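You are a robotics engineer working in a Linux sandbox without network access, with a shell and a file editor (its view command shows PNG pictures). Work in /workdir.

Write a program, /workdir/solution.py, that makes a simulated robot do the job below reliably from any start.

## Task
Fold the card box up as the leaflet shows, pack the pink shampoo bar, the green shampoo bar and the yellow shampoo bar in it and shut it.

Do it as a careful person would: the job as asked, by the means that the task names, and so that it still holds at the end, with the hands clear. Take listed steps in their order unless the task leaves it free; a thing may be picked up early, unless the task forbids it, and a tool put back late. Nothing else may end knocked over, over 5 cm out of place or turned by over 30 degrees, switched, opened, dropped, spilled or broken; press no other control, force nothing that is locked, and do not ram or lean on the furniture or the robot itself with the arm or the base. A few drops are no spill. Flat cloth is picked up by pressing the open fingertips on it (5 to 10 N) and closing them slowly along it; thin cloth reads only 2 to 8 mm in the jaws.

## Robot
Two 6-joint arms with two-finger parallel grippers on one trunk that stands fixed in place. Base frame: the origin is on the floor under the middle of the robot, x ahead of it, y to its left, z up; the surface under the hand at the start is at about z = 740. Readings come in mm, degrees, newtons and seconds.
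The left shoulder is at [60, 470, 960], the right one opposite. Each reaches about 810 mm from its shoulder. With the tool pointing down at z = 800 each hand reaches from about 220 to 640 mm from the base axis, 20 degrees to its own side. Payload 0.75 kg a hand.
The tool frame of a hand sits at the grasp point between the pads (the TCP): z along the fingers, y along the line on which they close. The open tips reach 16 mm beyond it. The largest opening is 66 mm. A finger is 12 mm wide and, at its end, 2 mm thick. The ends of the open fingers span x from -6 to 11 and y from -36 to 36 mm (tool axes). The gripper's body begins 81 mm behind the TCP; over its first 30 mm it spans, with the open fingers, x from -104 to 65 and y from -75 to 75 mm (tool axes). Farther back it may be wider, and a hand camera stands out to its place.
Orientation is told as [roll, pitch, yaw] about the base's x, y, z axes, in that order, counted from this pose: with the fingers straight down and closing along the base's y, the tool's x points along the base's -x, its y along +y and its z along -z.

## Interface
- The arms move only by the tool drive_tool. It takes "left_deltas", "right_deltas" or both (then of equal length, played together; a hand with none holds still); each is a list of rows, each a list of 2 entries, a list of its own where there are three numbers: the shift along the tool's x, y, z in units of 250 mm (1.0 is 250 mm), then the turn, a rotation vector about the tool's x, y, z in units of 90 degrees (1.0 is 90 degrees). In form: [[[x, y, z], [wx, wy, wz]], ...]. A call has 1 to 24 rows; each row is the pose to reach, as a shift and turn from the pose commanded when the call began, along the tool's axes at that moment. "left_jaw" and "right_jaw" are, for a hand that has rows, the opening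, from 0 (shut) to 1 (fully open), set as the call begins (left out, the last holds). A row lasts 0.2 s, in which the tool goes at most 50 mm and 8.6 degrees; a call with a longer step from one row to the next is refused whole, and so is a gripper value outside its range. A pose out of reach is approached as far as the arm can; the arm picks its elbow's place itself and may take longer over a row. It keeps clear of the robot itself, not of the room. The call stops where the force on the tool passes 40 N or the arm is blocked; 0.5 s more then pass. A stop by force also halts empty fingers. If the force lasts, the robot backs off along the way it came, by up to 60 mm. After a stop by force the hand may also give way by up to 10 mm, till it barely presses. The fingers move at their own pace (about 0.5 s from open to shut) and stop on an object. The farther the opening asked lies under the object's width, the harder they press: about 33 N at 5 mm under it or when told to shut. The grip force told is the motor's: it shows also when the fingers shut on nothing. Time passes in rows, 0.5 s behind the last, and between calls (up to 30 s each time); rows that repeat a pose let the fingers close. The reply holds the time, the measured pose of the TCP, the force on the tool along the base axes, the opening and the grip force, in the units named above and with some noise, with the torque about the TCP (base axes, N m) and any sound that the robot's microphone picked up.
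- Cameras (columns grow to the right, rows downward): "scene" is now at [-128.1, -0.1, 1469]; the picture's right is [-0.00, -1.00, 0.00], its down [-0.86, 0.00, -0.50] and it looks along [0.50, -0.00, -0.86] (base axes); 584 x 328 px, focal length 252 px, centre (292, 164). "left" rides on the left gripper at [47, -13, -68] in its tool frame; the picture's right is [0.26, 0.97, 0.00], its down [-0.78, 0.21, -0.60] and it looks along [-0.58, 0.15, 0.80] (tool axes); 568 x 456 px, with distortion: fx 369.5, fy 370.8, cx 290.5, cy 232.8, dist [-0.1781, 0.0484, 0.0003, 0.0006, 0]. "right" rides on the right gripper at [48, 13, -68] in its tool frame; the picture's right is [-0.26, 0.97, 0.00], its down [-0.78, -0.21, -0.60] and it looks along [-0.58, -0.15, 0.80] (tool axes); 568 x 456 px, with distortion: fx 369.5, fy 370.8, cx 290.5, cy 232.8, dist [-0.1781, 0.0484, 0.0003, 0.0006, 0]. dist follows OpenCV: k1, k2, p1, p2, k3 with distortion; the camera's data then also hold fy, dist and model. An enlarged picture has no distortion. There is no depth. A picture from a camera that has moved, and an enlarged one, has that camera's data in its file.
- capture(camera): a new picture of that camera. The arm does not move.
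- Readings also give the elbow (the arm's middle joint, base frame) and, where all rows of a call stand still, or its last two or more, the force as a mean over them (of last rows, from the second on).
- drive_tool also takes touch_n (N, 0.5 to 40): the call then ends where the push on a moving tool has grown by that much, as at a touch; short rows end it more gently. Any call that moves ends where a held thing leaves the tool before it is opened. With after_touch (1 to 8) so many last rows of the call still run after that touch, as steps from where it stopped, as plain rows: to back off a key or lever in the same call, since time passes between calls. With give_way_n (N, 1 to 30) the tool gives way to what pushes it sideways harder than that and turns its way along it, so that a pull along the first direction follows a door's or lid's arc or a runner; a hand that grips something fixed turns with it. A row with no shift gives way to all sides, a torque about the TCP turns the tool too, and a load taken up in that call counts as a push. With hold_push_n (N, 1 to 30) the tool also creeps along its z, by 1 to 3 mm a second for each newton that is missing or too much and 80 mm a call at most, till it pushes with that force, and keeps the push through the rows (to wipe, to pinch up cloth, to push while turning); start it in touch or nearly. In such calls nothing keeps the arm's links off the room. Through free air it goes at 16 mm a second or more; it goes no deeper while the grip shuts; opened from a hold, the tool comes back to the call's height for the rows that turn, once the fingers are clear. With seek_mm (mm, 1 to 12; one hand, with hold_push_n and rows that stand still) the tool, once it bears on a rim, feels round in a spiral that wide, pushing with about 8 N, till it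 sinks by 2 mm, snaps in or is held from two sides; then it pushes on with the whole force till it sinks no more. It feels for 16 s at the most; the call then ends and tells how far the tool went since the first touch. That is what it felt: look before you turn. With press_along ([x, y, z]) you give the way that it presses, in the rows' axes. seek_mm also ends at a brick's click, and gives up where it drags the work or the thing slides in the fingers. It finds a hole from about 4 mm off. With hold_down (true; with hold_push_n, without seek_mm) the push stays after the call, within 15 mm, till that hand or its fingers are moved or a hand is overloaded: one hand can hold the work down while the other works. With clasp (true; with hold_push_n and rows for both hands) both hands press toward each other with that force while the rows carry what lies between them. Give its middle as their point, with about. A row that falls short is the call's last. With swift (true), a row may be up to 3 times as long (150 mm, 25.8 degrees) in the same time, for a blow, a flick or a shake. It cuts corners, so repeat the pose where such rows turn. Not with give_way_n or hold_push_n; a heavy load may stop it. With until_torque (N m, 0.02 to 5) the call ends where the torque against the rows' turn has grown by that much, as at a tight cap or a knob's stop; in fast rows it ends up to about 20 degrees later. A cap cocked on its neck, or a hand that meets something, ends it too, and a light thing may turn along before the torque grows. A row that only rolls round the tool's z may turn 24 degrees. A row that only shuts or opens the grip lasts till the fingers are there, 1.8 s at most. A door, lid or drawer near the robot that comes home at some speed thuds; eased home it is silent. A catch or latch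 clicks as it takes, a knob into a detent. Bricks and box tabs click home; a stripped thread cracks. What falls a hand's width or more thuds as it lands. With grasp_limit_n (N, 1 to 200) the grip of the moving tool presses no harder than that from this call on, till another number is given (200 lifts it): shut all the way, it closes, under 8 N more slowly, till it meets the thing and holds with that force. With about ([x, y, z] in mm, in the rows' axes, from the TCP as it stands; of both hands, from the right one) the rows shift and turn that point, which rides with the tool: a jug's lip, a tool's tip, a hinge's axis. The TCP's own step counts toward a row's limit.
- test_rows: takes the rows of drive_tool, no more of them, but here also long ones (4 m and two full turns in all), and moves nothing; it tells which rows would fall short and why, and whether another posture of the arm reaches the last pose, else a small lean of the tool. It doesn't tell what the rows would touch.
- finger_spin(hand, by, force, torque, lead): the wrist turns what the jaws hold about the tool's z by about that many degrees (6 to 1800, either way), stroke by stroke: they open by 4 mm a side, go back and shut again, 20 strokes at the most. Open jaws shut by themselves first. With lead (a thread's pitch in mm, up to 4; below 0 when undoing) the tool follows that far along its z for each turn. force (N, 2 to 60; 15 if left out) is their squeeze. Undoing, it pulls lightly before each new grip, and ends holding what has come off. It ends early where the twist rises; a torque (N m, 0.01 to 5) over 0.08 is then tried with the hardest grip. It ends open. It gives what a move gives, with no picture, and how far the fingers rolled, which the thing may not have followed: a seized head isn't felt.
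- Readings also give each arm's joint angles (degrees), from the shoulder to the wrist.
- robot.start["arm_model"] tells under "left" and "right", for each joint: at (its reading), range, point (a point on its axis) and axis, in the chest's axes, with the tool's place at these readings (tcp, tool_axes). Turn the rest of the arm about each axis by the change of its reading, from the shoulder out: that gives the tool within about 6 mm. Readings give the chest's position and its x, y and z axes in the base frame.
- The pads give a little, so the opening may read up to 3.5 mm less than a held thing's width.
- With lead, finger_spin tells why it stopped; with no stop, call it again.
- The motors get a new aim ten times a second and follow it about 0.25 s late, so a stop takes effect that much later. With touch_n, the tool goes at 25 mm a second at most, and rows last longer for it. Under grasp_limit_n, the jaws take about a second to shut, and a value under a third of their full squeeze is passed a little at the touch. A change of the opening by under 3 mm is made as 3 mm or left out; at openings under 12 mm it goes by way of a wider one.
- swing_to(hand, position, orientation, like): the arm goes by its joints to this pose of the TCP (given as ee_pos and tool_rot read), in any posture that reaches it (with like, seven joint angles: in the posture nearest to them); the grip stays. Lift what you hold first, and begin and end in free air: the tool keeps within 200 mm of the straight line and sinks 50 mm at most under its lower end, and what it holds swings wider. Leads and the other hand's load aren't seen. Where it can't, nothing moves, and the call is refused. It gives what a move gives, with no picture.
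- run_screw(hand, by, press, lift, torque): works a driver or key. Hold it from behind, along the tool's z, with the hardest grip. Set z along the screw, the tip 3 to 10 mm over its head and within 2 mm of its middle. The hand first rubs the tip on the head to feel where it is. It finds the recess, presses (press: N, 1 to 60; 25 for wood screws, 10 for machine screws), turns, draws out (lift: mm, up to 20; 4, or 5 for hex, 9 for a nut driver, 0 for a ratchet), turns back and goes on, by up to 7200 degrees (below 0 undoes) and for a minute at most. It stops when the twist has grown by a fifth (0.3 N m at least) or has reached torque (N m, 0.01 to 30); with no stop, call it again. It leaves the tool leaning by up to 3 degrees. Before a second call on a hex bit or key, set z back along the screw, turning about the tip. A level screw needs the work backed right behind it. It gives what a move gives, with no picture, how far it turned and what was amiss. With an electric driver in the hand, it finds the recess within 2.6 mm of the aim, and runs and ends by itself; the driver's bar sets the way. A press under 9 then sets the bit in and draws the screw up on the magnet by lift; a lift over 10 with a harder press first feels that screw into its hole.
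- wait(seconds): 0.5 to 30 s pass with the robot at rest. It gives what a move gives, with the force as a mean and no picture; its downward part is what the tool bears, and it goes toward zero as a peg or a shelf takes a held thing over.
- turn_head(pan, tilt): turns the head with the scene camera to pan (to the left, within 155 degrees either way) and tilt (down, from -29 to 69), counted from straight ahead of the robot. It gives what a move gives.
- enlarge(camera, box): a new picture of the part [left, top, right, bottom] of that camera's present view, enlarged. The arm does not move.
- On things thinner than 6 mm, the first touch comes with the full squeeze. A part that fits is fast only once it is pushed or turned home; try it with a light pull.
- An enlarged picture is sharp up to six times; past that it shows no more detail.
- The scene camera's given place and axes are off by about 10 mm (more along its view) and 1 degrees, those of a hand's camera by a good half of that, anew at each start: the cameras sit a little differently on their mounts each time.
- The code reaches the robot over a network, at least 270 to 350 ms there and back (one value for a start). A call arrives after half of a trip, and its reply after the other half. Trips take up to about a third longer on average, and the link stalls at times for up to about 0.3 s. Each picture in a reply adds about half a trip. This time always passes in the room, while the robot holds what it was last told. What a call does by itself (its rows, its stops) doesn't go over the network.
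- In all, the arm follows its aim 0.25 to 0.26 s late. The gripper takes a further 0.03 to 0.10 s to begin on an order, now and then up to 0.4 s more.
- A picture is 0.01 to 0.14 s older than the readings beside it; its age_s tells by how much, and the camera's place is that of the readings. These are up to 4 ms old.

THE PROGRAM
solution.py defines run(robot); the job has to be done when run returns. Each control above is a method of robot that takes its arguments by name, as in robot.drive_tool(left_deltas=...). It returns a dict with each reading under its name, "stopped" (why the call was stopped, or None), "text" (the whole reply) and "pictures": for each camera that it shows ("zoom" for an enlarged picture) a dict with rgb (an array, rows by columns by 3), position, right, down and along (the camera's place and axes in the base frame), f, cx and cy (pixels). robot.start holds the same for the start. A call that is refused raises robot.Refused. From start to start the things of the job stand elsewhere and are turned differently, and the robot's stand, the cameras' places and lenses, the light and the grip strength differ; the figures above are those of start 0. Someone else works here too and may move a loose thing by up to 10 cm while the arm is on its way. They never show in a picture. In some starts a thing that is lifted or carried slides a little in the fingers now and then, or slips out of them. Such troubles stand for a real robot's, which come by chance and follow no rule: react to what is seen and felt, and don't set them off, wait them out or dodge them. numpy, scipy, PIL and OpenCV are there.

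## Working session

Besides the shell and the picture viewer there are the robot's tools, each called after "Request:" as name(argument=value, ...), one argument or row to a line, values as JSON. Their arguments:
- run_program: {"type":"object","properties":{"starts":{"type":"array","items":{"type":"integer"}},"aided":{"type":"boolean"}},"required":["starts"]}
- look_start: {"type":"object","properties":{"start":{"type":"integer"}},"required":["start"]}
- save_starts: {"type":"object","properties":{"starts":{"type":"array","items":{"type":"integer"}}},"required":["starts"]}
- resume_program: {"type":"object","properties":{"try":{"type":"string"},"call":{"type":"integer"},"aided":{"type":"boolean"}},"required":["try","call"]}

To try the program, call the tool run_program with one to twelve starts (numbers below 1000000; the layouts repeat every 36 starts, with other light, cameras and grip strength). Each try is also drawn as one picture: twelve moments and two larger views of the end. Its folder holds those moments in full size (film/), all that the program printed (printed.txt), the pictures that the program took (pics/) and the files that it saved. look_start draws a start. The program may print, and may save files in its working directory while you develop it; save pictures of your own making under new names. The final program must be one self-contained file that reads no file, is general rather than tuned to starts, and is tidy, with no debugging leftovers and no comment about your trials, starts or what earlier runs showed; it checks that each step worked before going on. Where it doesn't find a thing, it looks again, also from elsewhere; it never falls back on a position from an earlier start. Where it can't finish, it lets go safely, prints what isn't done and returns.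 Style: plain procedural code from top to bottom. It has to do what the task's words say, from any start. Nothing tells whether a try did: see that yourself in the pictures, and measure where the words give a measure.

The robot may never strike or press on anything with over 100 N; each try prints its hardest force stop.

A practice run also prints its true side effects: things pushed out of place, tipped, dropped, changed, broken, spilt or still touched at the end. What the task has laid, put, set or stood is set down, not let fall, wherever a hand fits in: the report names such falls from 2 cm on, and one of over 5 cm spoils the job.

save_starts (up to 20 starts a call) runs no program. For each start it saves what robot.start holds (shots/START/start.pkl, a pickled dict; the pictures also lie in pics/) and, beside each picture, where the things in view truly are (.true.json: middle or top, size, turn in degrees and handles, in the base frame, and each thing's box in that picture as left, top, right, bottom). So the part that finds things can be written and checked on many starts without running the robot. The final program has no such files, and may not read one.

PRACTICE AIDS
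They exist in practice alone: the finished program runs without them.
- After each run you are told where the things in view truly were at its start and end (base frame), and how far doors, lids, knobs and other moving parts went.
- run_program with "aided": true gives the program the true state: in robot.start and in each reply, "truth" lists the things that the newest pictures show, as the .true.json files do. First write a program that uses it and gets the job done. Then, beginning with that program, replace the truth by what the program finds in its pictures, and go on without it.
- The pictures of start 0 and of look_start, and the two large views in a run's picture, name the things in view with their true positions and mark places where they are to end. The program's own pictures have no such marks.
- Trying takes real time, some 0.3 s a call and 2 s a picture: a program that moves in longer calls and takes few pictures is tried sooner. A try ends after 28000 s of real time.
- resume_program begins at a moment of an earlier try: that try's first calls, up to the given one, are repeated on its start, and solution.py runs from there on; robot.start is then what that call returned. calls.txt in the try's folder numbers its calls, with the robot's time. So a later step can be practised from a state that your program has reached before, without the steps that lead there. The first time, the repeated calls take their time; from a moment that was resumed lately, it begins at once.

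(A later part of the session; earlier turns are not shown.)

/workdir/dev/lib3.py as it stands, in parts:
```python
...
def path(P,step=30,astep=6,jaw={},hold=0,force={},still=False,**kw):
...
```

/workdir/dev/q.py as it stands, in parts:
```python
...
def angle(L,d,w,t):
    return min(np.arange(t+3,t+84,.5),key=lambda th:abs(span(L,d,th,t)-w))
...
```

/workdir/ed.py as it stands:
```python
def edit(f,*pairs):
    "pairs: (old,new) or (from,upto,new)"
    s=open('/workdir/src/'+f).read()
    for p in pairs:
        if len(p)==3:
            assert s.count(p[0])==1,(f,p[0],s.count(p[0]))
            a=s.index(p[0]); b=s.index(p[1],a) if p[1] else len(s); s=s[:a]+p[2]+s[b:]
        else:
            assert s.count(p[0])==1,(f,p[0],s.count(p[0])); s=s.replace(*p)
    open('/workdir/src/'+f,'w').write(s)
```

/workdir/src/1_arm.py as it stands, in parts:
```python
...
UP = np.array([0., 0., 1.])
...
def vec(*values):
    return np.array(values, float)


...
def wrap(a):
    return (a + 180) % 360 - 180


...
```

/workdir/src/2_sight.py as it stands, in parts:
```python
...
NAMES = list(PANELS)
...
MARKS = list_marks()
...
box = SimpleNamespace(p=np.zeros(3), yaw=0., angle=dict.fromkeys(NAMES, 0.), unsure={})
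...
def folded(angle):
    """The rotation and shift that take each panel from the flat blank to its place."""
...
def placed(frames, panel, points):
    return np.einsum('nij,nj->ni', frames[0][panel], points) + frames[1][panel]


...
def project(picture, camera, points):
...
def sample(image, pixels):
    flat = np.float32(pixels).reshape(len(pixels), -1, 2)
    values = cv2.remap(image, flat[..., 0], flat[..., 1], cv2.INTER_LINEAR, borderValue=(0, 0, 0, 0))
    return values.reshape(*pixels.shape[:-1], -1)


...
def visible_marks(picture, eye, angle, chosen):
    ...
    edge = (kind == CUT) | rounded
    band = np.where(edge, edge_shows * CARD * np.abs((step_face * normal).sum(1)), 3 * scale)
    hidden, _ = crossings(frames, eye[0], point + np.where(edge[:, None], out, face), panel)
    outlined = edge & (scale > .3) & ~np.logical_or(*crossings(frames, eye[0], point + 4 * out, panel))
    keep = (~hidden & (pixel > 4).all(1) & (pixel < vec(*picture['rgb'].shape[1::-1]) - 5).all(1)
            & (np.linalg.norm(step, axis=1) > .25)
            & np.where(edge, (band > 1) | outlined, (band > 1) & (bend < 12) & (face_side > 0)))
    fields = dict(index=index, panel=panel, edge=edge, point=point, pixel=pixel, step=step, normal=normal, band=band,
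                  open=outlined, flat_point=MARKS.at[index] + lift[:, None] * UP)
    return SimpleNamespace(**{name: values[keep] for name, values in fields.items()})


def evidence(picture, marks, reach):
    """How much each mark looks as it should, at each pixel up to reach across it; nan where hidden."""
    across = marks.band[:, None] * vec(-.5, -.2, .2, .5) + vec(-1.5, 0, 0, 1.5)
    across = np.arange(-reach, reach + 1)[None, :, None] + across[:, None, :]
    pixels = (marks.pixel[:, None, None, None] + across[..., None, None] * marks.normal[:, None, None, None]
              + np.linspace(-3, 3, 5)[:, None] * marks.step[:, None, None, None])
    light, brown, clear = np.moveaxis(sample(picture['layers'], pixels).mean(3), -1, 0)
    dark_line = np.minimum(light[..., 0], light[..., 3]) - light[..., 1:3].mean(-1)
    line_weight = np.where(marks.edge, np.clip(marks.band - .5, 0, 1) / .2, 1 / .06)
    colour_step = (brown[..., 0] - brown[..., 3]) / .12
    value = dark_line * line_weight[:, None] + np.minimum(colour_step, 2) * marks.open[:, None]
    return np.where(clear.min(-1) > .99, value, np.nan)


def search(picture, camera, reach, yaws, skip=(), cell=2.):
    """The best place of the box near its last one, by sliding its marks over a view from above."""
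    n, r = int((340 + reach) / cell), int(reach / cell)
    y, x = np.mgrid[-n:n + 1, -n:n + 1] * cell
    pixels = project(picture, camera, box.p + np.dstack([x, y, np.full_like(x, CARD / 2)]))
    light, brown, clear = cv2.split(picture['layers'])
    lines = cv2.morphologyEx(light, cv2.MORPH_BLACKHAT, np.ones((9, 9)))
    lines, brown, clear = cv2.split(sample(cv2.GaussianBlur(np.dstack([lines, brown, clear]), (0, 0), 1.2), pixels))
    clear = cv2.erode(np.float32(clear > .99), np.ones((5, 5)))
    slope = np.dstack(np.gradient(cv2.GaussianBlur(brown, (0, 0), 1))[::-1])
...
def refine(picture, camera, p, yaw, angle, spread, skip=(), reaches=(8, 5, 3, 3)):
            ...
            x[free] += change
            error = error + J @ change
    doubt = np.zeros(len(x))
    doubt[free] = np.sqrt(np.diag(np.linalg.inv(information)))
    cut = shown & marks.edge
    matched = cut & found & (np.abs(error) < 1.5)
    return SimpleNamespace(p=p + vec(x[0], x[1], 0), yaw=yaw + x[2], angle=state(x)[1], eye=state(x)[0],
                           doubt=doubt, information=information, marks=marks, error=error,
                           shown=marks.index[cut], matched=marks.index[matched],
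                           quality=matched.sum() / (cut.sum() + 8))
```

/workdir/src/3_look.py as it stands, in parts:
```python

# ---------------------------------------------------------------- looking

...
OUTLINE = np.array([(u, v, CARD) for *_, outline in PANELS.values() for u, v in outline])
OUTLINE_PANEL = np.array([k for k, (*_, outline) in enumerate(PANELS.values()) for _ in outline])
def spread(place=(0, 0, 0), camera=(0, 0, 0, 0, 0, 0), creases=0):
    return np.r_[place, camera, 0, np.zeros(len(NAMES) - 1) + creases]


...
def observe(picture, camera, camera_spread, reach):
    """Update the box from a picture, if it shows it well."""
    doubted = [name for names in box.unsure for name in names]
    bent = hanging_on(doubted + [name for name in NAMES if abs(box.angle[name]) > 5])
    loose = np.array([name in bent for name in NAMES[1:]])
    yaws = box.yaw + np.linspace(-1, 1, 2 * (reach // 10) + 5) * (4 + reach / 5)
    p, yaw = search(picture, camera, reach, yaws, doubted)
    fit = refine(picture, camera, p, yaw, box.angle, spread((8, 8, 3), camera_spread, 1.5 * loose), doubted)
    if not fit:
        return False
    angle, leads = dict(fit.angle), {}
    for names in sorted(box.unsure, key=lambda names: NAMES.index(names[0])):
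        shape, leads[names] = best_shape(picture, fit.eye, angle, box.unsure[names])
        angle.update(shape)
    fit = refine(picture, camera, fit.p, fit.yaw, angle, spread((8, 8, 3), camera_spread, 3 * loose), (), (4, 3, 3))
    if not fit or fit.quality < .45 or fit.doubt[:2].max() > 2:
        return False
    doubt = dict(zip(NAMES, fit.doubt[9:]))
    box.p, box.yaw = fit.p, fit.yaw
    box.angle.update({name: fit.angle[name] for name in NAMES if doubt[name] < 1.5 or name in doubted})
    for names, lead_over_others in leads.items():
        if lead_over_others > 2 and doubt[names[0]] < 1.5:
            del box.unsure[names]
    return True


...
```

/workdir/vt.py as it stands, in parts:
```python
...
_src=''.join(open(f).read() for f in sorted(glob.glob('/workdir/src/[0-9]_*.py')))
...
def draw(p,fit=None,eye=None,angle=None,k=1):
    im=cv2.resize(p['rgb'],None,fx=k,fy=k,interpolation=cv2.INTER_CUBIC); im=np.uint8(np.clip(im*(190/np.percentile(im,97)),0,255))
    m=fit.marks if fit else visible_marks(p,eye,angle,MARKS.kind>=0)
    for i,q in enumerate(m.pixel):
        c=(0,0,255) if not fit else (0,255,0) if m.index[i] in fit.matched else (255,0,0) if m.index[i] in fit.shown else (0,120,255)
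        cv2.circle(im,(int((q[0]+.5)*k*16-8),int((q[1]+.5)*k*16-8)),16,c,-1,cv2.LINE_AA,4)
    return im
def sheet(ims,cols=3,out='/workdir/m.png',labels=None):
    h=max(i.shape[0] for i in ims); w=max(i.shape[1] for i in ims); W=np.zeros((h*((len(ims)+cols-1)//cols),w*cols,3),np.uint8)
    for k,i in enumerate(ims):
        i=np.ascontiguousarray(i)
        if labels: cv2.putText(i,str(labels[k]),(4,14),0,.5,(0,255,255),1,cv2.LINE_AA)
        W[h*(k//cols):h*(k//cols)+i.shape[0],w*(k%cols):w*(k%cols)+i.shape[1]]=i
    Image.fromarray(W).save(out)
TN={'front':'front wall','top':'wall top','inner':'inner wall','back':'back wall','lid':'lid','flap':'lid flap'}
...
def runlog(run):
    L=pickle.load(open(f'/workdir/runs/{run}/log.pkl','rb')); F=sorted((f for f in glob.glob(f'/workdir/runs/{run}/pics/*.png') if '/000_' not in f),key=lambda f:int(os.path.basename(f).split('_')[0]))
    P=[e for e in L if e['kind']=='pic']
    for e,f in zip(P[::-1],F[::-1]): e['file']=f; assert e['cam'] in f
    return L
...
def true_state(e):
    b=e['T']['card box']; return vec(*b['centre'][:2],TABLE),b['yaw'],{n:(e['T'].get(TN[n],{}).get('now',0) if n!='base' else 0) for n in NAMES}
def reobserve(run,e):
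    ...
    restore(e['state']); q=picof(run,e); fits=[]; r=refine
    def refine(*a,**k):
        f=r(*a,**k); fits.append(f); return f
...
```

```bash
cd /workdir; cat > dbg.py <<'EOF'
"dbg.py RUN_start [from-step [to-step]]: compact log"
import sys,glob,re
for f in sorted(glob.glob(f'runs/{sys.argv[1]}*/dbg.txt')):
    lo,hi=(list(map(int,sys.argv[2:]))+[0,9][len(sys.argv)-2:]); k=-1; out=[]; print('#####',f[5:-8])
    for l in open(f):
        m=re.search(r'==== STEP (\d)',l)
        if m: k=int(m[1])
        if not lo<=k<=hi: continue
        n=l[:3].strip(); t=l[10:].strip()
        if m: out.append('\n[%d@%s %s]'%(k,n,l[4:9].strip())); continue
        t=re.sub(r' at \d+,-?\d+,\d+(?= |$)','',t) if t.startswith('OBS') else t
        t=t.replace('OBS right','R').replace('OBS left','L').replace('OBS head','H').replace(' ok','').replace('stopped in ','').replace('; the commanded pose is now the measured one','').replace('the held thing left the tool','left').replace('> turn_ear ','').replace('the force on the tool passed its limit','force')
        t=re.sub(r'\(the readings.*?(\)|$)','',t); t=re.sub(r' +',' ',t)
        out.append((n+':' if re.search('FAIL|CHEAT|STOP|TROUB|\?|REFUS',t) else '')+t+' |')
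    print(*out)
EOF
python3 dbg.py 083_start0; python3 dbg.py 083_start15
```

```text
##### 083_start0

[0@0 0s] BAR head pink at 583,182,740 e1.7 off [ 4. 1. -8.] 2 tilt 0 | BAR head green at 501,221,740 e1.2 off [ 2. 2. -8.] 2 tilt 0 | BAR head yellow at 418,260,740 e2.4 off [ 2. 2. -8.] 4 tilt 0 | 
[1@65 116s] > drag [ 340. -200. 740.] | H 9 -1 -0.1 | R 8 -0 -0.1 | R 9 -1 -0.2 s- 6/7 | R 8 -0 0.1 s- 21/22 | R 8 -1 0.2 s- 54/52 | 121:STOP row 2 (right hand): left | R 8 -1 -0.7 s- 86/86 f- -6/-6 b- -7/-6 | R 8 -1 -0.4 s- 88/87 f- -9/-8 b- -10/-9 | H 8 -2 -0.4 | > carry 180 [ 400. -220. 740.] | R 8 1 -0.3 | R 8 1 0.1 s+ 18/18 | R 9 1 -0.3 s+ 46/43 | 207:R 12 0 -0.2 s+ 100/87 f+ -13/-11? b+ -1/-12 CHEATs+ CHEATb+ | H 8 -0 -0.1 f+ -16/-11 | R 10 0 -0.1 | 
[2@211 427s] H 8 -0 -0.0 | > carry 180 [ 370. -220. 740.] | H 7 -1 -1.0 | ('back ear', -1) 161 | ('front ear', -1) 156 | ('back ear', 1) 161 | ('front ear', 1) 156 | 262:H 8 -1 0.2 f+ 88/88? b+ 89/91 f- 85/84 b- 89/91 | 264:R 9 -1 0.2 s+ 93/88 f+ 104/88? | 266:R 8 1 0.4 f+ 56/88? f- 89/84 | 268:R 9 -1 -0.0 s+ 93/88 f+ 97/88? f- 89/84 | ('front ear', 1) 52.1 | 279:H 8 -1 -0.2 f+ 87/87? | 281:R 8 -1 -0.2 f+ 98/87? | 283:R 6 0 -0.2 f+ 56/87? f- 88/84 | 285:R 8 -1 -0.3 s+ 93/88 f+ 95/87? f- 88/84 | ('front ear', 1) 56.3 | 296:H 8 -1 -0.4 f+ 88/87? | 298:R 7 -1 -0.4 f+ 100/87? | 300:R 6 0 -0.4 f+ 56/87? f- 89/84 | 302:R 8 -1 -0.6 s+ 93/88 f+ 97/87? f- 89/84 | ('front ear', 1) 52.7 | 313:H 8 -1 -0.6 f+ 88/87? | 315:R 8 -1 -0.5 f+ 100/87? | 317:R 6 0 -0.5 f+ 56/87? f- 89/84 | 319:R 8 -1 -0.7 s+ 93/88 f+ 95/87? f- 89/84 | 320:TROUBLE the ears do not stand square ['fold_ears:1233'] | > let_go | 
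[2@327 723s] 328:H 8 -1 -0.5 f+ 95/87 CHEATf+ | 
[3@334 742s] 336:R 8 -1 0.1 f- 91/84 CHEATf- | 349:R 8 -1 0.2 T 6/8? | 351:H 9 -1 -0.2 T 3/nan? | 354:R 8 -0 -0.2 T 7/nan? s+ 93/88 | 356:R 7 1 0.0 T 7/8? f- 90/84 | 358:R 9 -0 -0.3 T 8/nan? s+ 93/88 f- 90/84 | 361:R 8 -1 0.2 f- 91/84 CHEATf- | 372:R 7 -1 0.2 T 11/12? f- 91/84 CHEATf- | 374:H 8 -1 -0.0 T 7/nan? | 377:R 7 0 0.1 T 12/nan? s+ 93/88 f- 90/84 | 379:R 6 1 0.1 T 12/12? f- 90/84 | 381:R 8 -0 -0.1 T 13/nan? s+ 93/88 f- 90/84 | 384:R 7 -0 0.3 f- 91/84 CHEATf- | L 7 -1 0.0 | 400:H 7 -1 -0.8 T 68/nan? | 402:R 8 -1 -0.8 T 61/nan? s+ 93/88 | 404:R 5 -1 -0.9 T 65/nan? | 406:R 8 -1 -1.1 T 67/nan? s+ 93/88 | 
[4@407 917s] H 7 -0 -0.8 | H 7 -0 -0.8 | > carry 180 [ 350. -100. 740.] | 417:R 5 1 -0.8 f- 91/84 CHEATf- | L 5 0 -0.9 | > stand_front_wall | > roll_over 7.5 | SOUND heard: click, click | H 7 -1 -0.3 F 89/nan T 82/nan I 97/nan | 
[5@450 1008s] H 7 -1 -0.3 | > carry 180 [ 380. -120. 740.] | R 7 -1 -0.7 s+ 95/89 | R 7 -2 0.2 s+ 95/89 w- 5/4 | 488:R 8 -2 -0.7 s+ 94/89 w- 18/26? | 491:H 7 -0 -1.1 w- 48/26? | 493:R 9 1 -0.4 w- 48/26? | 495:R 7 0 -0.9 F 100/89 w- 12/nan? CHEATF | 497:R 9 -1 -1.1 w- 27/26? f- 77/90 CHEATf- | R 7 -0 -1.1 | R 7 -1 0.1 s+ 95/89 w- 62/63 | 533:R 8 -2 0.2 s+ 95/89 w- 97/96 CHEATs+ | H 6 -1 -0.4 | > carry 180 [ 380. -130. 740.] | R 5 1 -0.7 | 558:R 9 -0 0.0 s+ 99/89 w+ -2/5? CHEATs+ | H 6 -0 -0.5 w+ 1/5 | R 5 0 -0.6 w+ 1/5 | 578:R 10 -0 0.1 s+ 101/89 w+ 18/26? CHEATs+ | 581:H 7 0 -0.4 w+ 20/26 CHEATw+ | R 6 1 -0.5 | 597:R 9 -1 0.1 s+ 100/89 w+ 64/63 CHEATs+ | 615:R 8 -2 -0.0 w+ 101/93 CHEATw+ | R 5 -2 -0.0 | 631:R 5 -1 0.0 P 6/2 b- 82/90 CHEATb- | 646:R 5 -2 0.1 P 21/24? | 648:H 6 -0 0.2 P 8/24? | 650:R 7 0 0.4 P -2/24? | 652:R 5 -0 0.2 F 99/89 P -2/nan? CHEATF | 654:R 8 -2 0.1 P -2/24? b+ 86/90 |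 658:R 5 -1 0.1 P -2/24 b+ 86/90 CHEATP | 670:R 5 -1 0.1 P 39/54? b+ 86/90 | 672:H 6 0 0.2 P 48/54 CHEATP | R 5 -1 0.1 w- 100/96 | 
[6@674 1474s] H 6 0 0.2 | > carry 180 [340. -60. 740.] | 684:R 4 0 -0.6 P 47/54 b- 86/90 CHEATP | > pin_front | L 5 1 -0.6 | 706:H 6 -1 0.2 B 31/37 L 5/-1 P 50/50 b- 86/90 CHEATL | 
[7@706 1555s] BAR head pink at 576,180,748 e2.2 off [-3. -1. 0.] 3 tilt 0 | BAR head green at 494,219,748 e1.3 off [-5. -1. 0.] 1 tilt 0 | BAR head yellow at 414,257,748 e3.0 off [-3. -1. 0.] 6 tilt 0 | BAR head yellow at 414,257,748 e3.0 off [-3. -1. 0.] 6 tilt 0 | H 6 -1 0.2 B 32/37 L 4/-1 | L 8 -0 0.4 L 4/-1 | > take_bar yellow 57 | BAR left yellow at 414,256,748 e1.2 off [-2. -2. 0.] 0 tilt 0 | BAR left yellow at 413,256,748 e0.9 off [-4. -2. 0.] 0 tilt 0 | > place_bar yellow 57 0 | BAR left yellow | BAR head yellow at 288,-60,743 e3.3 off [-1. 0. 0.] -5 tilt 0 | H 6 -1 0.2 B 32/37 L 4/-1 | BAR head green at 494,218,748 e1.4 off [-5. -1. 0.] 2 tilt 0 | 736:H 6 -1 0.2 B 31/37 L 5/-1 CHEATL | L 8 0 0.4 | > take_bar green 0 | BAR left green at 495,217,748 e0.8 off [-3. -3. 0.] -0 tilt 0 | BAR left green at 494,217,748 e0.8 off [-5. -2. 0.] 1 tilt 0 | > place_bar green 0 8 | BAR left green at 336,-63,768 e0.7 off [-7. 0. -0.] 1 tilt 1 | BAR head green at 345,-62,743 e3.1 off [-2. -0. 0.] 0 tilt 0 | H 6 -1 -0.8 | BAR head pink at 575,180,748 e2.1 off [-4. -1. 0.] 3 tilt 0 | H 6 -1 -0.7 B 32/37 L 3/-1 | L 8 -0 -0.7 L 3/-1 | > take_bar pink -57 | BAR left pink at 577,178,748 e1.0 off [-3. -3. 0.] 1 tilt 0 | BAR left pink at 574,179,749 e1.2 off [-5. -3. 2.] 1 tilt 0 | > place_bar pink -57 24 | BAR left pink at 392,-62,769 e1.1 off [-8. -1. 2.] 1 tilt 1 | BAR head pink at 405,-63,743 e1.6 off [-2. -1. 0.] 1 tilt 0 | H 5 -1 -0.7 B 32/37 L 3/-1 w- 100/96 | 
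[8@784 1688s] H 6 -1 -0.8 B 32/37 L 4/-1 | > pin_front | L 6 1 -0.7 f+ 84/90 | H 6 2 0.4 B 89/87 L 93/nan P 85/nan | END F 89 T 88 I 92 B 87 L 95 P 84 s+ 89 w+ 92 f+ 90 b+ 90 s- 91 w- 95 f- 90 b- 89 |
##### 083_start15

[0@0 0s] BAR head pink at 380,178,740 e1.6 off [ 4. 6. -8.] -1 tilt 0 | BAR head green at 470,185,740 e1.4 off [ 3. 7. -8.] 1 tilt 0 | BAR head yellow at 564,193,740 e3.2 off [ 8. 7. -8.] -0 tilt 0 | 
[1@60 110s] > drag [ 320. -140. 740.] | H -1 -4 0.6 | R -0 -5 0.7 | R -0 -5 1.0 s- 13/15 | R -1 -5 0.4 s- 30/33 | R -1 -4 0.5 s- 62/61 f- -2/0 b- -2/0 | 116:STOP row 2 (right hand): left | R -0 -4 0.5 s- 91/86 f- -10/-6 b- -7/-6 | H -2 -3 0.6 | > carry 180 [ 430. -220. 740.] | R 2 -4 0.2 | 155:R 2 -5 0.3 s+ 6/12? | H 0 -5 0.2 s+ 9/12 | R 2 -5 0.3 | R 1 -4 0.3 s+ 39/38 | 177:STOP row 2 (right hand): left | 189:R 1 -4 0.1 s+ 80/81 f+ -12/-1? b+ -1/-1 | H -1 -5 -0.2 f+ -3/-1 | R 1 -4 -0.1 s+ 86/81 | 196:STOP row 3 (right hand): force at 47 N  | 196:TROUBLE the right hand was stopped: row 3 (right hand): force at 47 N ['raise_sides:1174', 'raise_side:1154', 'fold_up:1149', 'stroke:1099', 'go:269', 'drive:1778', 'drive:265'] | > let_go | 
[1@202 429s] 
[2@202 429s] 203:H -1 -5 -0.2 s+ 79/81 f+ -3/-1? b+ -1/-1 | R 1 -5 0.1 s+ 86/81 f+ -0/-1 | > carry 180 [ 370. -220. 740.] | H -1 -5 -0.2 s+ 86/81 | ('back ear', -1) 161 | ('front ear', -1) 156 | ('back ear', 1) 161 | ('front ear', 1) 156 | 254:H -1 -5 0.5 s+ 87/82 f+ 90/89? b+ 87/90 f- 88/87 b- 89/91 | 256:R 2 -6 0.5 s+ 87/82 f+ 104/89? | 258:R -2 -5 0.3 s+ 87/82 f+ 56/89? | R 2 -5 0.3 s+ 86/82 f+ 93/89 | ('front ear', 1) 61.9 | 271:H -1 -5 0.4 s+ 87/82 f+ 90/88? | 273:R 1 -5 0.5 f+ 100/88? | 275:R -2 -4 0.2 f+ 56/88? | R 1 -5 0.2 f+ 92/88 | 
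[3@281 635s] R -1 -4 0.9 f- 92/87 | 296:R -0 -4 0.3 T 6/7? f- 92/87 | 298:H -0 -5 0.1 T 3/nan? f- 93/87 | 300:R 1 -5 0.2 T 6/nan? s+ 87/82 f- 93/87 | 302:R -1 -5 -0.1 T 6/7? s+ 87/82 f- 93/87 CHEATf- | 304:R FAIL -1 -5 -0.1 T 6/nan? s+ 87/82 | R -0 -4 0.2 f- 92/87 | 318:R -1 -4 0.7 T 10/11? f- 92/87 | 320:H -1 -5 0.5 T 5/nan? f- 92/87 | 322:R 0 -5 0.6 T 10/nan? s+ 86/82 f- 92/87 | 324:R -2 -4 0.4 T 8/11? s+ 86/82 f- 93/87 CHEATf- | 326:R FAIL -2 -4 0.4 T 8/nan? s+ 86/82 | R -1 -4 0.7 f- 92/87 | 340:R -0 -3 1.0 T 12/14? f- 92/87 | 342:H -1 -4 0.7 T 10/nan? f- 93/87 | 344:R 1 -5 0.9 T 13/nan? s+ 86/82 f- 93/87 | 346:R -1 -4 0.7 T 13/14? s+ 86/82 f- 94/87 CHEATf- | 348:R FAIL -1 -4 0.7 T 13/nan? s+ 86/82 | R -0 -3 1.0 f- 92/87 | L -1 -4 0.6 s- 91/86 f- 92/87 | 367:H -1 -5 -0.1 T 80/nan? | 369:R 1 -5 -0.0 T 66/nan? s+ 86/82 | 371:R -2 -5 -0.2 T 68/nan? s+ 86/82 | 373:R 0 -4 -0.9 T 55/nan? s+ 86/82 | 
[4@374 853s] H -1 -4 -0.1 s+ 86/82 | H -1 -4 -0.1 | > carry 180 [ 350. -100. 740.] | R -0 -5 0.7 | 389:L -1 7 0.8 T 55/68 CHEATT | > stand_front_wall | > roll_over 14 | 406:TROUBLE the left hand does not reach [341. -47. 771.] ['roll_front:1362', 'g:1809', 'roll_over:1326', 'drive:1778', 'drive:244', 'plan_rows:229'] | > let_go | 
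[4@417 941s] H 3 -4 0.8 F 63/nan T 65/nan I 4/nan | H 2 -4 0.6 b+ 86/90 | > carry 180 [ 350. -100. 740.] | 427:R 8 -5 0.8 s+ 81/67 f+ 86/97 b+ 85/90 f- 87/97 CHEATs+ CHEATf+ CHEATf- | L -1 -4 0.7 s+ 61/67 | > stand_front_wall | > roll_over 6 | 441:STOP row 4 (left hand): force at 40 N  | 441:TROUBLE the left hand was stopped: row 4 (left hand): force at 40 N ['roll_front:1362', 'g:1809', 'roll_over:1324', 'go:269', 'drive:1778', 'drive:265'] | END F 95 T 70 I 6 B 0 L -0 P 0 s+ 80 w+ 0 f+ 129 b+ 90 s- 80 w- 0 f- 128 b- 91 |/workdir/dbg.py:14: SyntaxWarning: invalid escape sequence '\?'
  out.append((n+':' if re.search('FAIL|CHEAT|STOP|TROUB|\?|REFUS',t) else '')+t+' |')
/workdir/dbg.py:14: SyntaxWarning: invalid escape sequence '\?'
  out.append((n+':' if re.search('FAIL|CHEAT|STOP|TROUB|\?|REFUS',t) else '')+t+' |')
```

```bash
cd /workdir && sed -i "s/re.search('FAIL/re.search(r'FAIL/" dbg.py && cat > v3.py <<'EOF'
"v3.py RUN n[:name].. : model with TRUE angles, pose fitted; crop round a panel"
from vt import *
SN={'F':'front','T':'top','I':'inner','B':'back','L':'lid','P':'flap'}
for s in (1,-1): SN.update({v+'+-'[s<0]:(k,s) for k,v in (('side','s'),('wing','w'),('front ear','f'),('back ear','b'))})
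run=os.path.basename(glob.glob(f'runs/{sys.argv[1]}*')[0]); L=runlog(run); ims=[]; lab=[]
for a in sys.argv[2:]:
    n,_,name=a.partition(':'); e=[e for e in L if e['kind']=='pic' and e['n']==int(n)][0]
    q,ok,fits=reobserve(run,e); _,_,ang=true_state(e); f=fits[-1]
    f=refine(q,e['observe'][0],f.p,f.yaw,ang,spread((8,8,3),e['observe'][1],0),(),(4,3,3)); k=4 if name else 1
    im=draw(q,f,k=k)
    if name:
        P=project(q,f.eye,placed(folded(ang),OUTLINE_PANEL,OUTLINE)[OUTLINE_PANEL==NAMES.index(SN[name])]); c=(P.min(0)+P.max(0))/2*k
        im=cv2.getRectSubPix(im,(560,456),tuple(c))
    ims.append(im); lab.append(a+' q%.2f'%f.quality)
sheet(ims,3,labels=lab)
EOF
python3 v3.py 083_start0 207 207:s+ 262:f+ 336:f- 578:w+ 578:s+ 615:w+ 670:P 650:P
```

```text
(no output)
```

View /workdir/m.png

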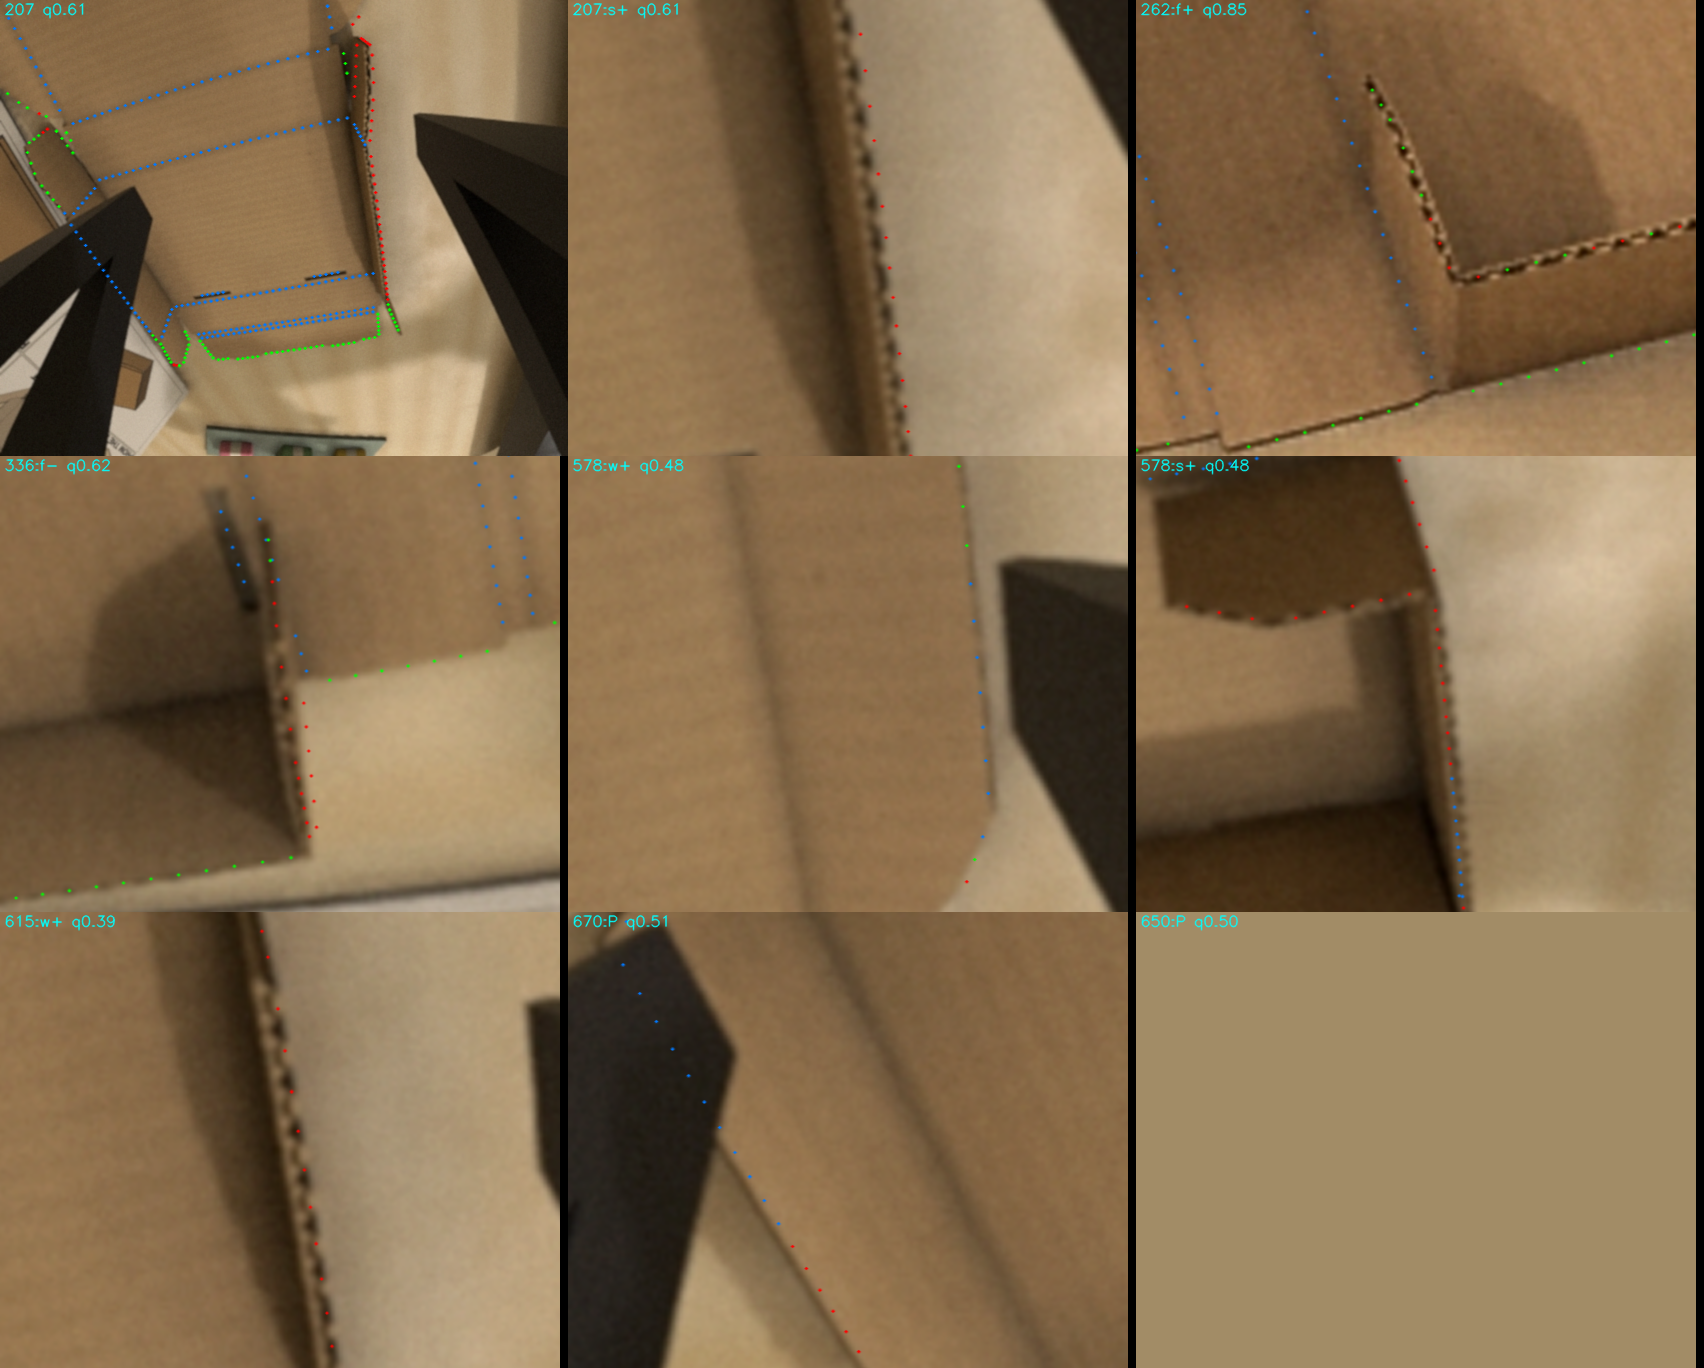

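```bash
cd /workdir && python3 - <<'EOF'
from ed import edit
edit('2_sight.py',
("""                  open=outlined, flat_point""","""                  open=outlined, fluted=edge_shows & (np.abs(MARKS.along[index, 1]) > .6), flat_point"""),
('def evidence(','def search(','''def evidence(picture, marks, reach):
    """How much each mark looks as it should, at each pixel up to reach across it; nan where hidden.
    A cut edge shows as a dark line, as a row of flutes, or as a step from brown to the table's colour."""
    across = marks.band[:, None] * vec(-.5, -.2, .2, .5) + vec(-1.5, 0, 0, 1.5)
    across = np.arange(-reach, reach + 1)[None, :, None] + across[:, None, :]
    pixels = (marks.pixel[:, None, None, None] + across[..., None, None] * marks.normal[:, None, None, None]
              + np.linspace(-5, 5, 9)[:, None] * marks.step[:, None, None, None])
    samples = sample(picture['layers'], pixels)
    light, brown, clear = np.moveaxis(samples.mean(3), -1, 0)
    ripple = np.abs(np.diff(samples[..., 0], 2, axis=3)).mean(3)
    dark_line = (np.minimum(light[..., 0], light[..., 3]) - light[..., 1:3].mean(-1)) * np.where(
        marks.edge, np.clip(marks.band - .5, 0, 1) / .2, 1 / .06)[:, None]
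    flutes = (ripple[..., 1:3].mean(-1) - np.maximum(ripple[..., 0], ripple[..., 3])) / FL
    fluted = (marks.fluted * np.clip(marks.band - 1.2, 0, 1))[:, None]
    colour_step = np.minimum((brown[..., 0] - brown[..., 3]) / .12, 2) * marks.open[:, None]
    value = (1 - fluted) * dark_line + fluted * (np.minimum(flutes, 3) + DK * dark_line.clip(0, 1)) + colour_step
    return np.where(clear.min(-1) > .99, value, np.nan)


FL, DK = .04, .3


'''))
edit('3_look.py',
("    box.angle.update({name: fit.angle[name] for name in NAMES if doubt[name] < 1.5 or name in doubted})\n","    box.angle.update({name: fit.angle[name] for name in doubted})\n"))
EOF
cat > v2.py <<'EOF'
"v2.py RUN.. [-h head only] [-c hands only] [-a all] [-q summary] [NAME=value]: repeat all observations against truth"
import vt
from vt import *
from multiprocessing import Pool
SN={'front':'F','top':'T','inner':'I','back':'B','lid':'L','flap':'P'}
for s in (1,-1): SN.update({(k,s):v+'+-'[s<0] for k,v in (('side','s'),('wing','w'),('front ear','f'),('back ear','b'))})
for a in sys.argv[1:]:
    if '=' in a: exec(a,vt.__dict__)
def one(run):
    L=runlog(run); E={}; t0=time.time(); out=[]; txt=[]
    for e in L:
        if e['kind']!='pic' or 'observe' not in e or ('-h' in sys.argv and e['cam']!='zoom') or ('-c' in sys.argv and e['cam']=='zoom'): continue
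        p,yaw,ang=true_state(e); fresh={n for n in NAMES[1:] if TN[n] in e['fresh']}; st=e['state']['box']
        doubted=[n for o in st['unsure'] for n in o]
        for n in fresh:
            if n not in doubted: st['angle'][n]=ang[n]
        q,ok,fits=reobserve(run,e); f=fits[-1]; left=[n for o in box.unsure for n in o]
        if not f: out.append((e['n'],e['cam'],None,'no fit',1,{})); continue
        d=np.r_[(f.p-p)[:2],wrap(f.yaw-yaw)]
        if ok: E.setdefault(e['cam'],[]).append(d)
        da={n:(f.angle[n]-ang[n],n in left) for n in fresh if n in doubted}
        out.append((e['n'],e['cam'],d,'%sq%.2f '%('' if ok else 'FAIL ',f.quality)+' '.join('%s %.0f/%.0f'%(SN[n],f.angle[n],ang[n])+'?'*(n in left) for n in da),not ok or any(abs(x)>3.5 and not u for x,u in da.values()) or ('-u' in sys.argv and any(u for x,u in da.values())),da))
    M={c:np.median(v,0) for c,v in E.items()}
    txt.append(run+' %.1fs '%((time.time()-t0)/max(1,len(out)))+' '.join('%s n%d %s sd%s'%(c,len(v),M[c],np.std(v,0)) for c,v in E.items()))
    bad=['%d%s %s %s'%(o[0],o[1][0],o[2]-M.get(o[1],0) if o[2] is not None and np.abs(o[2]-M.get(o[1],0)).max()>3.5 else '',o[3]) for o in out if o[2] is None or o[4] or np.abs(o[2]-M.get(o[1],0)).max()>3.5 or '-a' in sys.argv]
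    return txt[0]+'\n    '+' | '.join(bad),[(o[1]=='zoom',x,u) for o in out for x,u in o[5].values()],sum(o[2] is None or 'FAIL' in o[3] for o in out)
runs=sorted(os.path.basename(r) for a in sys.argv[1:] if a[0].isdigit() for r in glob.glob(f'runs/{a}*'))
cv2.setNumThreads(1)
with Pool(2) as P: R=P.map(one,runs,1)
if '-q' not in sys.argv:
    for r in R: print(r[0])
A=np.array([x for r in R for x in r[1]],float)
for h in (1,0):
    a=A[A[:,0]==h]; s=a[a[:,2]==0]
    if len(a): print('head' if h else 'hand','n',len(a),'sure',len(s),'median|e| %.1f'%np.median(abs(s[:,1])),'>3.5:',(abs(s[:,1])>3.5).sum(),'>8:',(abs(s[:,1])>8).sum(),'| unsure wrong>8:',(abs(a[a[:,2]==1,1])>8).sum(),end='   ')
print('fails',sum(r[2] for r in R))
EOF
export OMP_NUM_THREADS=1 OPENBLAS_NUM_THREADS=1; time python3 v2.py 083; python3 v2.py 083 -q FL=1e9 DK=1
```

```text
083_start0 0.3s zoom n33 [-7.2  0.6 -0.3] sd[1.1 0.7 0.4] right n64 [-7.6  0.5 -0.1] sd[1.3 1.  0.4] left n7 [-7.3 -0.2 -0.7] sd[1.7 0.4 0.5]
    207r [-4.   0.1 -0. ] q0.66 f+ -20/-11 b+ -1/-12 s+ 100/87 | 302r  q0.78 f+ 99/87 | 561z  q0.87 w+ -0/5 | 631r  q0.75 P 6/2 | 672z  q0.91 P 48/54 | 706z  q0.83 B 31/37 L 5/-1 P 49/50
083_start12 0.3s right n62 [-6.1 -0.7 -0. ] sd[1.4 1.  0.3] zoom n43 [-4.6 -1.   0.3] sd[0.7 0.5 0.3] left n16 [-4.7 -1.1  0.1] sd[1.3 0.6 0.2]
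    180r  q0.84 s- 34/37 | 482r  FAIL q0.39 w- 10/8? | 486r  FAIL q0.40  | 524r  q0.59 w- 59/63 | 552r  FAIL q0.42  | 653z  q0.73 P 12/25 | 669z  q0.84 P 51/55
083_start15 0.3s zoom n16 [0.5 4.4 0.3] sd[1.2 0.4 0.3] right n38 [-0.8  4.2  0.3] sd[1.8 2.6 1.6] left n3 [0.5 3.7 0.8] sd[0.5 0.4 0.1]
    304r [ 4.2 -8.2 -5.9] q0.50  | 326r [ 4.3 -6.9 -4.8] q0.46  | 348r [  5.7 -10.9  -6.1] q0.47  | 373r [ 3.5 -5.6 -4.7] FAIL q0.45 
083_start22 0.3s zoom n32 [9.1 1.1 0.5] sd[0.5 1.4 0.3] right n55 [ 7.2 -0.4  0.4] sd[1.4 1.6 0.3] left n8 [8.5 1.5 0.6] sd[3.1 1.8 0.3]
    419r [-1.3 -4.4  0.1] q0.70 w- 22/24? | 446r [-1.2 -4.7  0. ] q0.69 w- 63/58? | 458r  FAIL q0.45  | 527r [-0.6 -4.4  0.3] q0.61  | 540r [-0.4 -3.7  0.5] q0.62 w+ 64/57 | 558r [-0.5 -3.5 -0.3] q0.64 w+ 96/95 | 590z  q0.75 P 6/23 | 614z  q0.84 P 42/48 | 648z  q0.88 B 29/34 L 8/2 P 49/50 | 656l [-6.4  2.7 -0.3] q0.77  | 684l [-6.3  2.4 -0.1] q0.72  | 709l [-6.   2.5 -0.2] q0.74  | 755z [-0.3 -7.7  0.5] q0.66 P 59/57 B 50/48 L 27/27 | 783z  q0.72 B 84/87
head n 61 sure 54 median|e| 1.3 >3.5: 11 >8: 2 | unsure wrong>8: 5   hand n 146 sure 81 median|e| 0.9 >3.5: 8 >8: 4 | unsure wrong>8: 19   fails 5
head n 61 sure 46 median|e| 1.9 >3.5: 16 >8: 2 | unsure wrong>8: 5   hand n 146 sure 71 median|e| 1.2 >3.5: 10 >8: 3 | unsure wrong>8: 31   fails 20
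real	1m6.765s
user	1m51.556s
sys	0m1.968s
```

```bash
cd /workdir && cat > t13.py <<'EOF'
"fit outline offsets + pivots to all logged pictures with true angles"
import vt
from vt import *
from multiprocessing import Pool
cv2.setNumThreads(1)
key=np.array([hash((int(k),int(kd),tuple((a*100).round()),round(float(np.cross(a,p)[2]),1))) for k,kd,a,p in zip(MARKS.panel,MARKS.kind,MARKS.along,MARKS.at*(1,1,0))]); U,first,seg=np.unique(key,return_index=True,return_inverse=True)
def one(run):
    L=runlog(run); out=[]
    for e in L:
        if e['kind']!='pic' or 'observe' not in e: continue
        p,yaw,ang=true_state(e); fresh={n for n in NAMES[1:] if TN[n] in e['fresh']}; st=e['state']['box']
        for n in fresh: st['angle'][n]=ang[n]
        stale=[n for o in st['unsure'] for n in o if n not in fresh]; st['unsure']={}
        q,ok,fits=reobserve(run,e)
        if not ok: continue
        f=refine(q,e['observe'][0],box.p,box.yaw,st['angle'],spread((8,8,3),(3,3,3,.5,.5,.5),0),stale,(4,3,3)); m=f.marks
        fr=folded(st['angle']); o=np.cross(MARKS.along[m.index],UP)
        sc=((project(q,f.eye,placed(fr,m.panel,m.flat_point+o))-project(q,f.eye,placed(fr,m.panel,m.flat_point)))*m.normal).sum(1)
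        good=(np.abs(m.error if 0 else f.error)<2.8)&(np.abs(sc)>.6)&(np.abs(f.error)>1e-9)&np.isin(m.index,f.found)
        out+=[(seg[i],-er/s,abs(st['angle'][NAMES[k]])>10,e['cam']=='zoom') for i,er,s,k in zip(m.index[good],f.error[good],sc[good],m.panel[good])]
    return out
src=vt._src.replace("shown=marks.index[cut],","shown=marks.index[cut],found=marks.index[found],"); exec(src[src.index('def refine'):src.index('# ---------------------------------------------------------------- looking')],vt.__dict__); refine=vt.refine
with Pool(2) as P: A=np.array(sum(P.map(one,sorted(os.path.basename(r) for r in glob.glob('runs/083*'))),[]))
for s in np.argsort(first):
    i=np.flatnonzero(seg==s); a=A[A[:,0]==s]
    if len(a)<30 or MARKS.at[i,0].mean()<-1: continue
    print('%-18s k%d %6.1f %6.1f'%(NAMES[MARKS.panel[i[0]]],MARKS.kind[i[0]],*MARKS.at[i].mean(0)[:2]),*['%s %4.1f(%d)'%(t,np.median(b[:,1]),len(b)) for t,r,z in (('flat head',0,1),('hand',0,0),('| up head',1,1),('hand',1,0)) for b in [a[(a[:,2]==r)&(a[:,3]==z)]] if len(b)>10])
EOF
export OMP_NUM_THREADS=1 OPENBLAS_NUM_THREADS=1; time python3 t13.py
```

```text
base               k2   53.0  -64.0 flat head -0.4(154) hand  2.2(443)
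front              k0   98.0  -94.0 flat head -0.3(273) hand -0.2(267) hand -0.5(100)
front              k1   -0.0  -71.5 flat head -0.1(1368) hand -0.0(2880)
top                k1   -0.0 -116.6 flat head  0.5(848) hand  0.5(1620) | up head  0.4(1446) hand -0.1(659)
inner              k0    0.0 -165.1 flat head  0.5(394) hand  0.2(363)
inner              k0    0.0 -168.2 flat head  0.4(236) hand  0.2(230)
inner              k0   92.0 -144.2 flat head  0.0(169) hand  0.2(539)
inner              k1   -0.0 -123.4 flat head -0.0(861) hand -0.1(2524) hand -0.1(1247)
back               k1   -0.0   71.5 flat head  0.9(1493) hand  0.6(4481)
back               k0   96.5   94.0 flat head -0.4(477) hand -0.0(978) | up head  0.8(71) hand  0.2(28)
lid                k1    0.0  116.6 flat head  0.3(3191) hand  0.1(4912)
flap               k1    0.0  249.6 flat head  1.0(2001) hand  0.2(1415) | up head -0.4(24)
flap               k0   81.0  267.9 flat head  0.2(450) hand  0.1(190) | up head  0.3(206) hand  0.4(52)
flap               k0   -0.0  286.3 flat head  0.1(1915) hand  0.3(407) | up head -0.0(823) hand  0.4(143)
('side', 1)        k0  141.5   -0.0 hand -0.2(94) | up head -0.7(950) hand  0.0(901)
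('side', 1)        k1   96.5    0.0 flat head  0.1(81) hand  0.1(138) | up head -2.2(459)
('wing', 1)        k0  106.5  129.0 flat head -0.6(144) hand -0.6(207) | up head -1.5(65) hand -1.4(38)
('wing', 1)        k0  116.8  139.8 flat head -1.3(134) hand -0.9(136) | up head -2.0(81) hand -1.2(14)
('wing', 1)        k0  124.8  155.0 flat head -0.3(187) hand  0.0(144) | up head -1.0(132) hand -1.5(57)
('wing', 1)        k0  128.0  196.8 flat head  0.5(525) hand  0.2(271) | up head  0.4(430) hand -0.4(279)
('wing', 1)        k0  110.1  236.1 flat head  0.8(371) hand  0.1(140) | up head -0.1(219) hand -0.1(68)
('wing', 1)        k1   92.3  183.1 flat head  0.1(1329) hand -0.0(1354) | up head -0.6(354) hand -0.4(42)
('front ear', 1)   k0  114.3 -126.0 flat head -0.1(20) hand -0.1(41) | up head -1.4(19) hand -1.1(25)
('front ear', 1)   k0  134.6 -116.2 hand -0.1(63) hand  0.1(121)
('front ear', 1)   k0  139.8  -87.4 flat head -0.2(12) hand -0.3(105) hand -0.5(237)
('front ear', 1)   k1  119.5  -68.2 flat head  0.1(13) hand -0.0(65) hand  1.0(82)
('back ear', 1)    k0  139.8   84.1 flat head  0.4(16) hand -0.2(175) | up head  0.2(25) hand -0.2(564)
('back ear', 1)    k0  134.5  110.3 flat head  0.5(27) hand  0.4(94) | up head  0.9(118) hand -0.0(309)
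('back ear', 1)    k0  114.3  120.6 flat head  0.2(14) hand -0.0(76) hand -1.4(164)
('back ear', 1)    k0   99.3   94.4 hand  0.1(135) | up head -2.5(19)
('back ear', 1)    k1  119.5   68.2 flat head  0.3(23) hand  0.2(162) hand -0.5(151)
real	1m0.130s
user	1m41.585s
sys	0m1.863s
```

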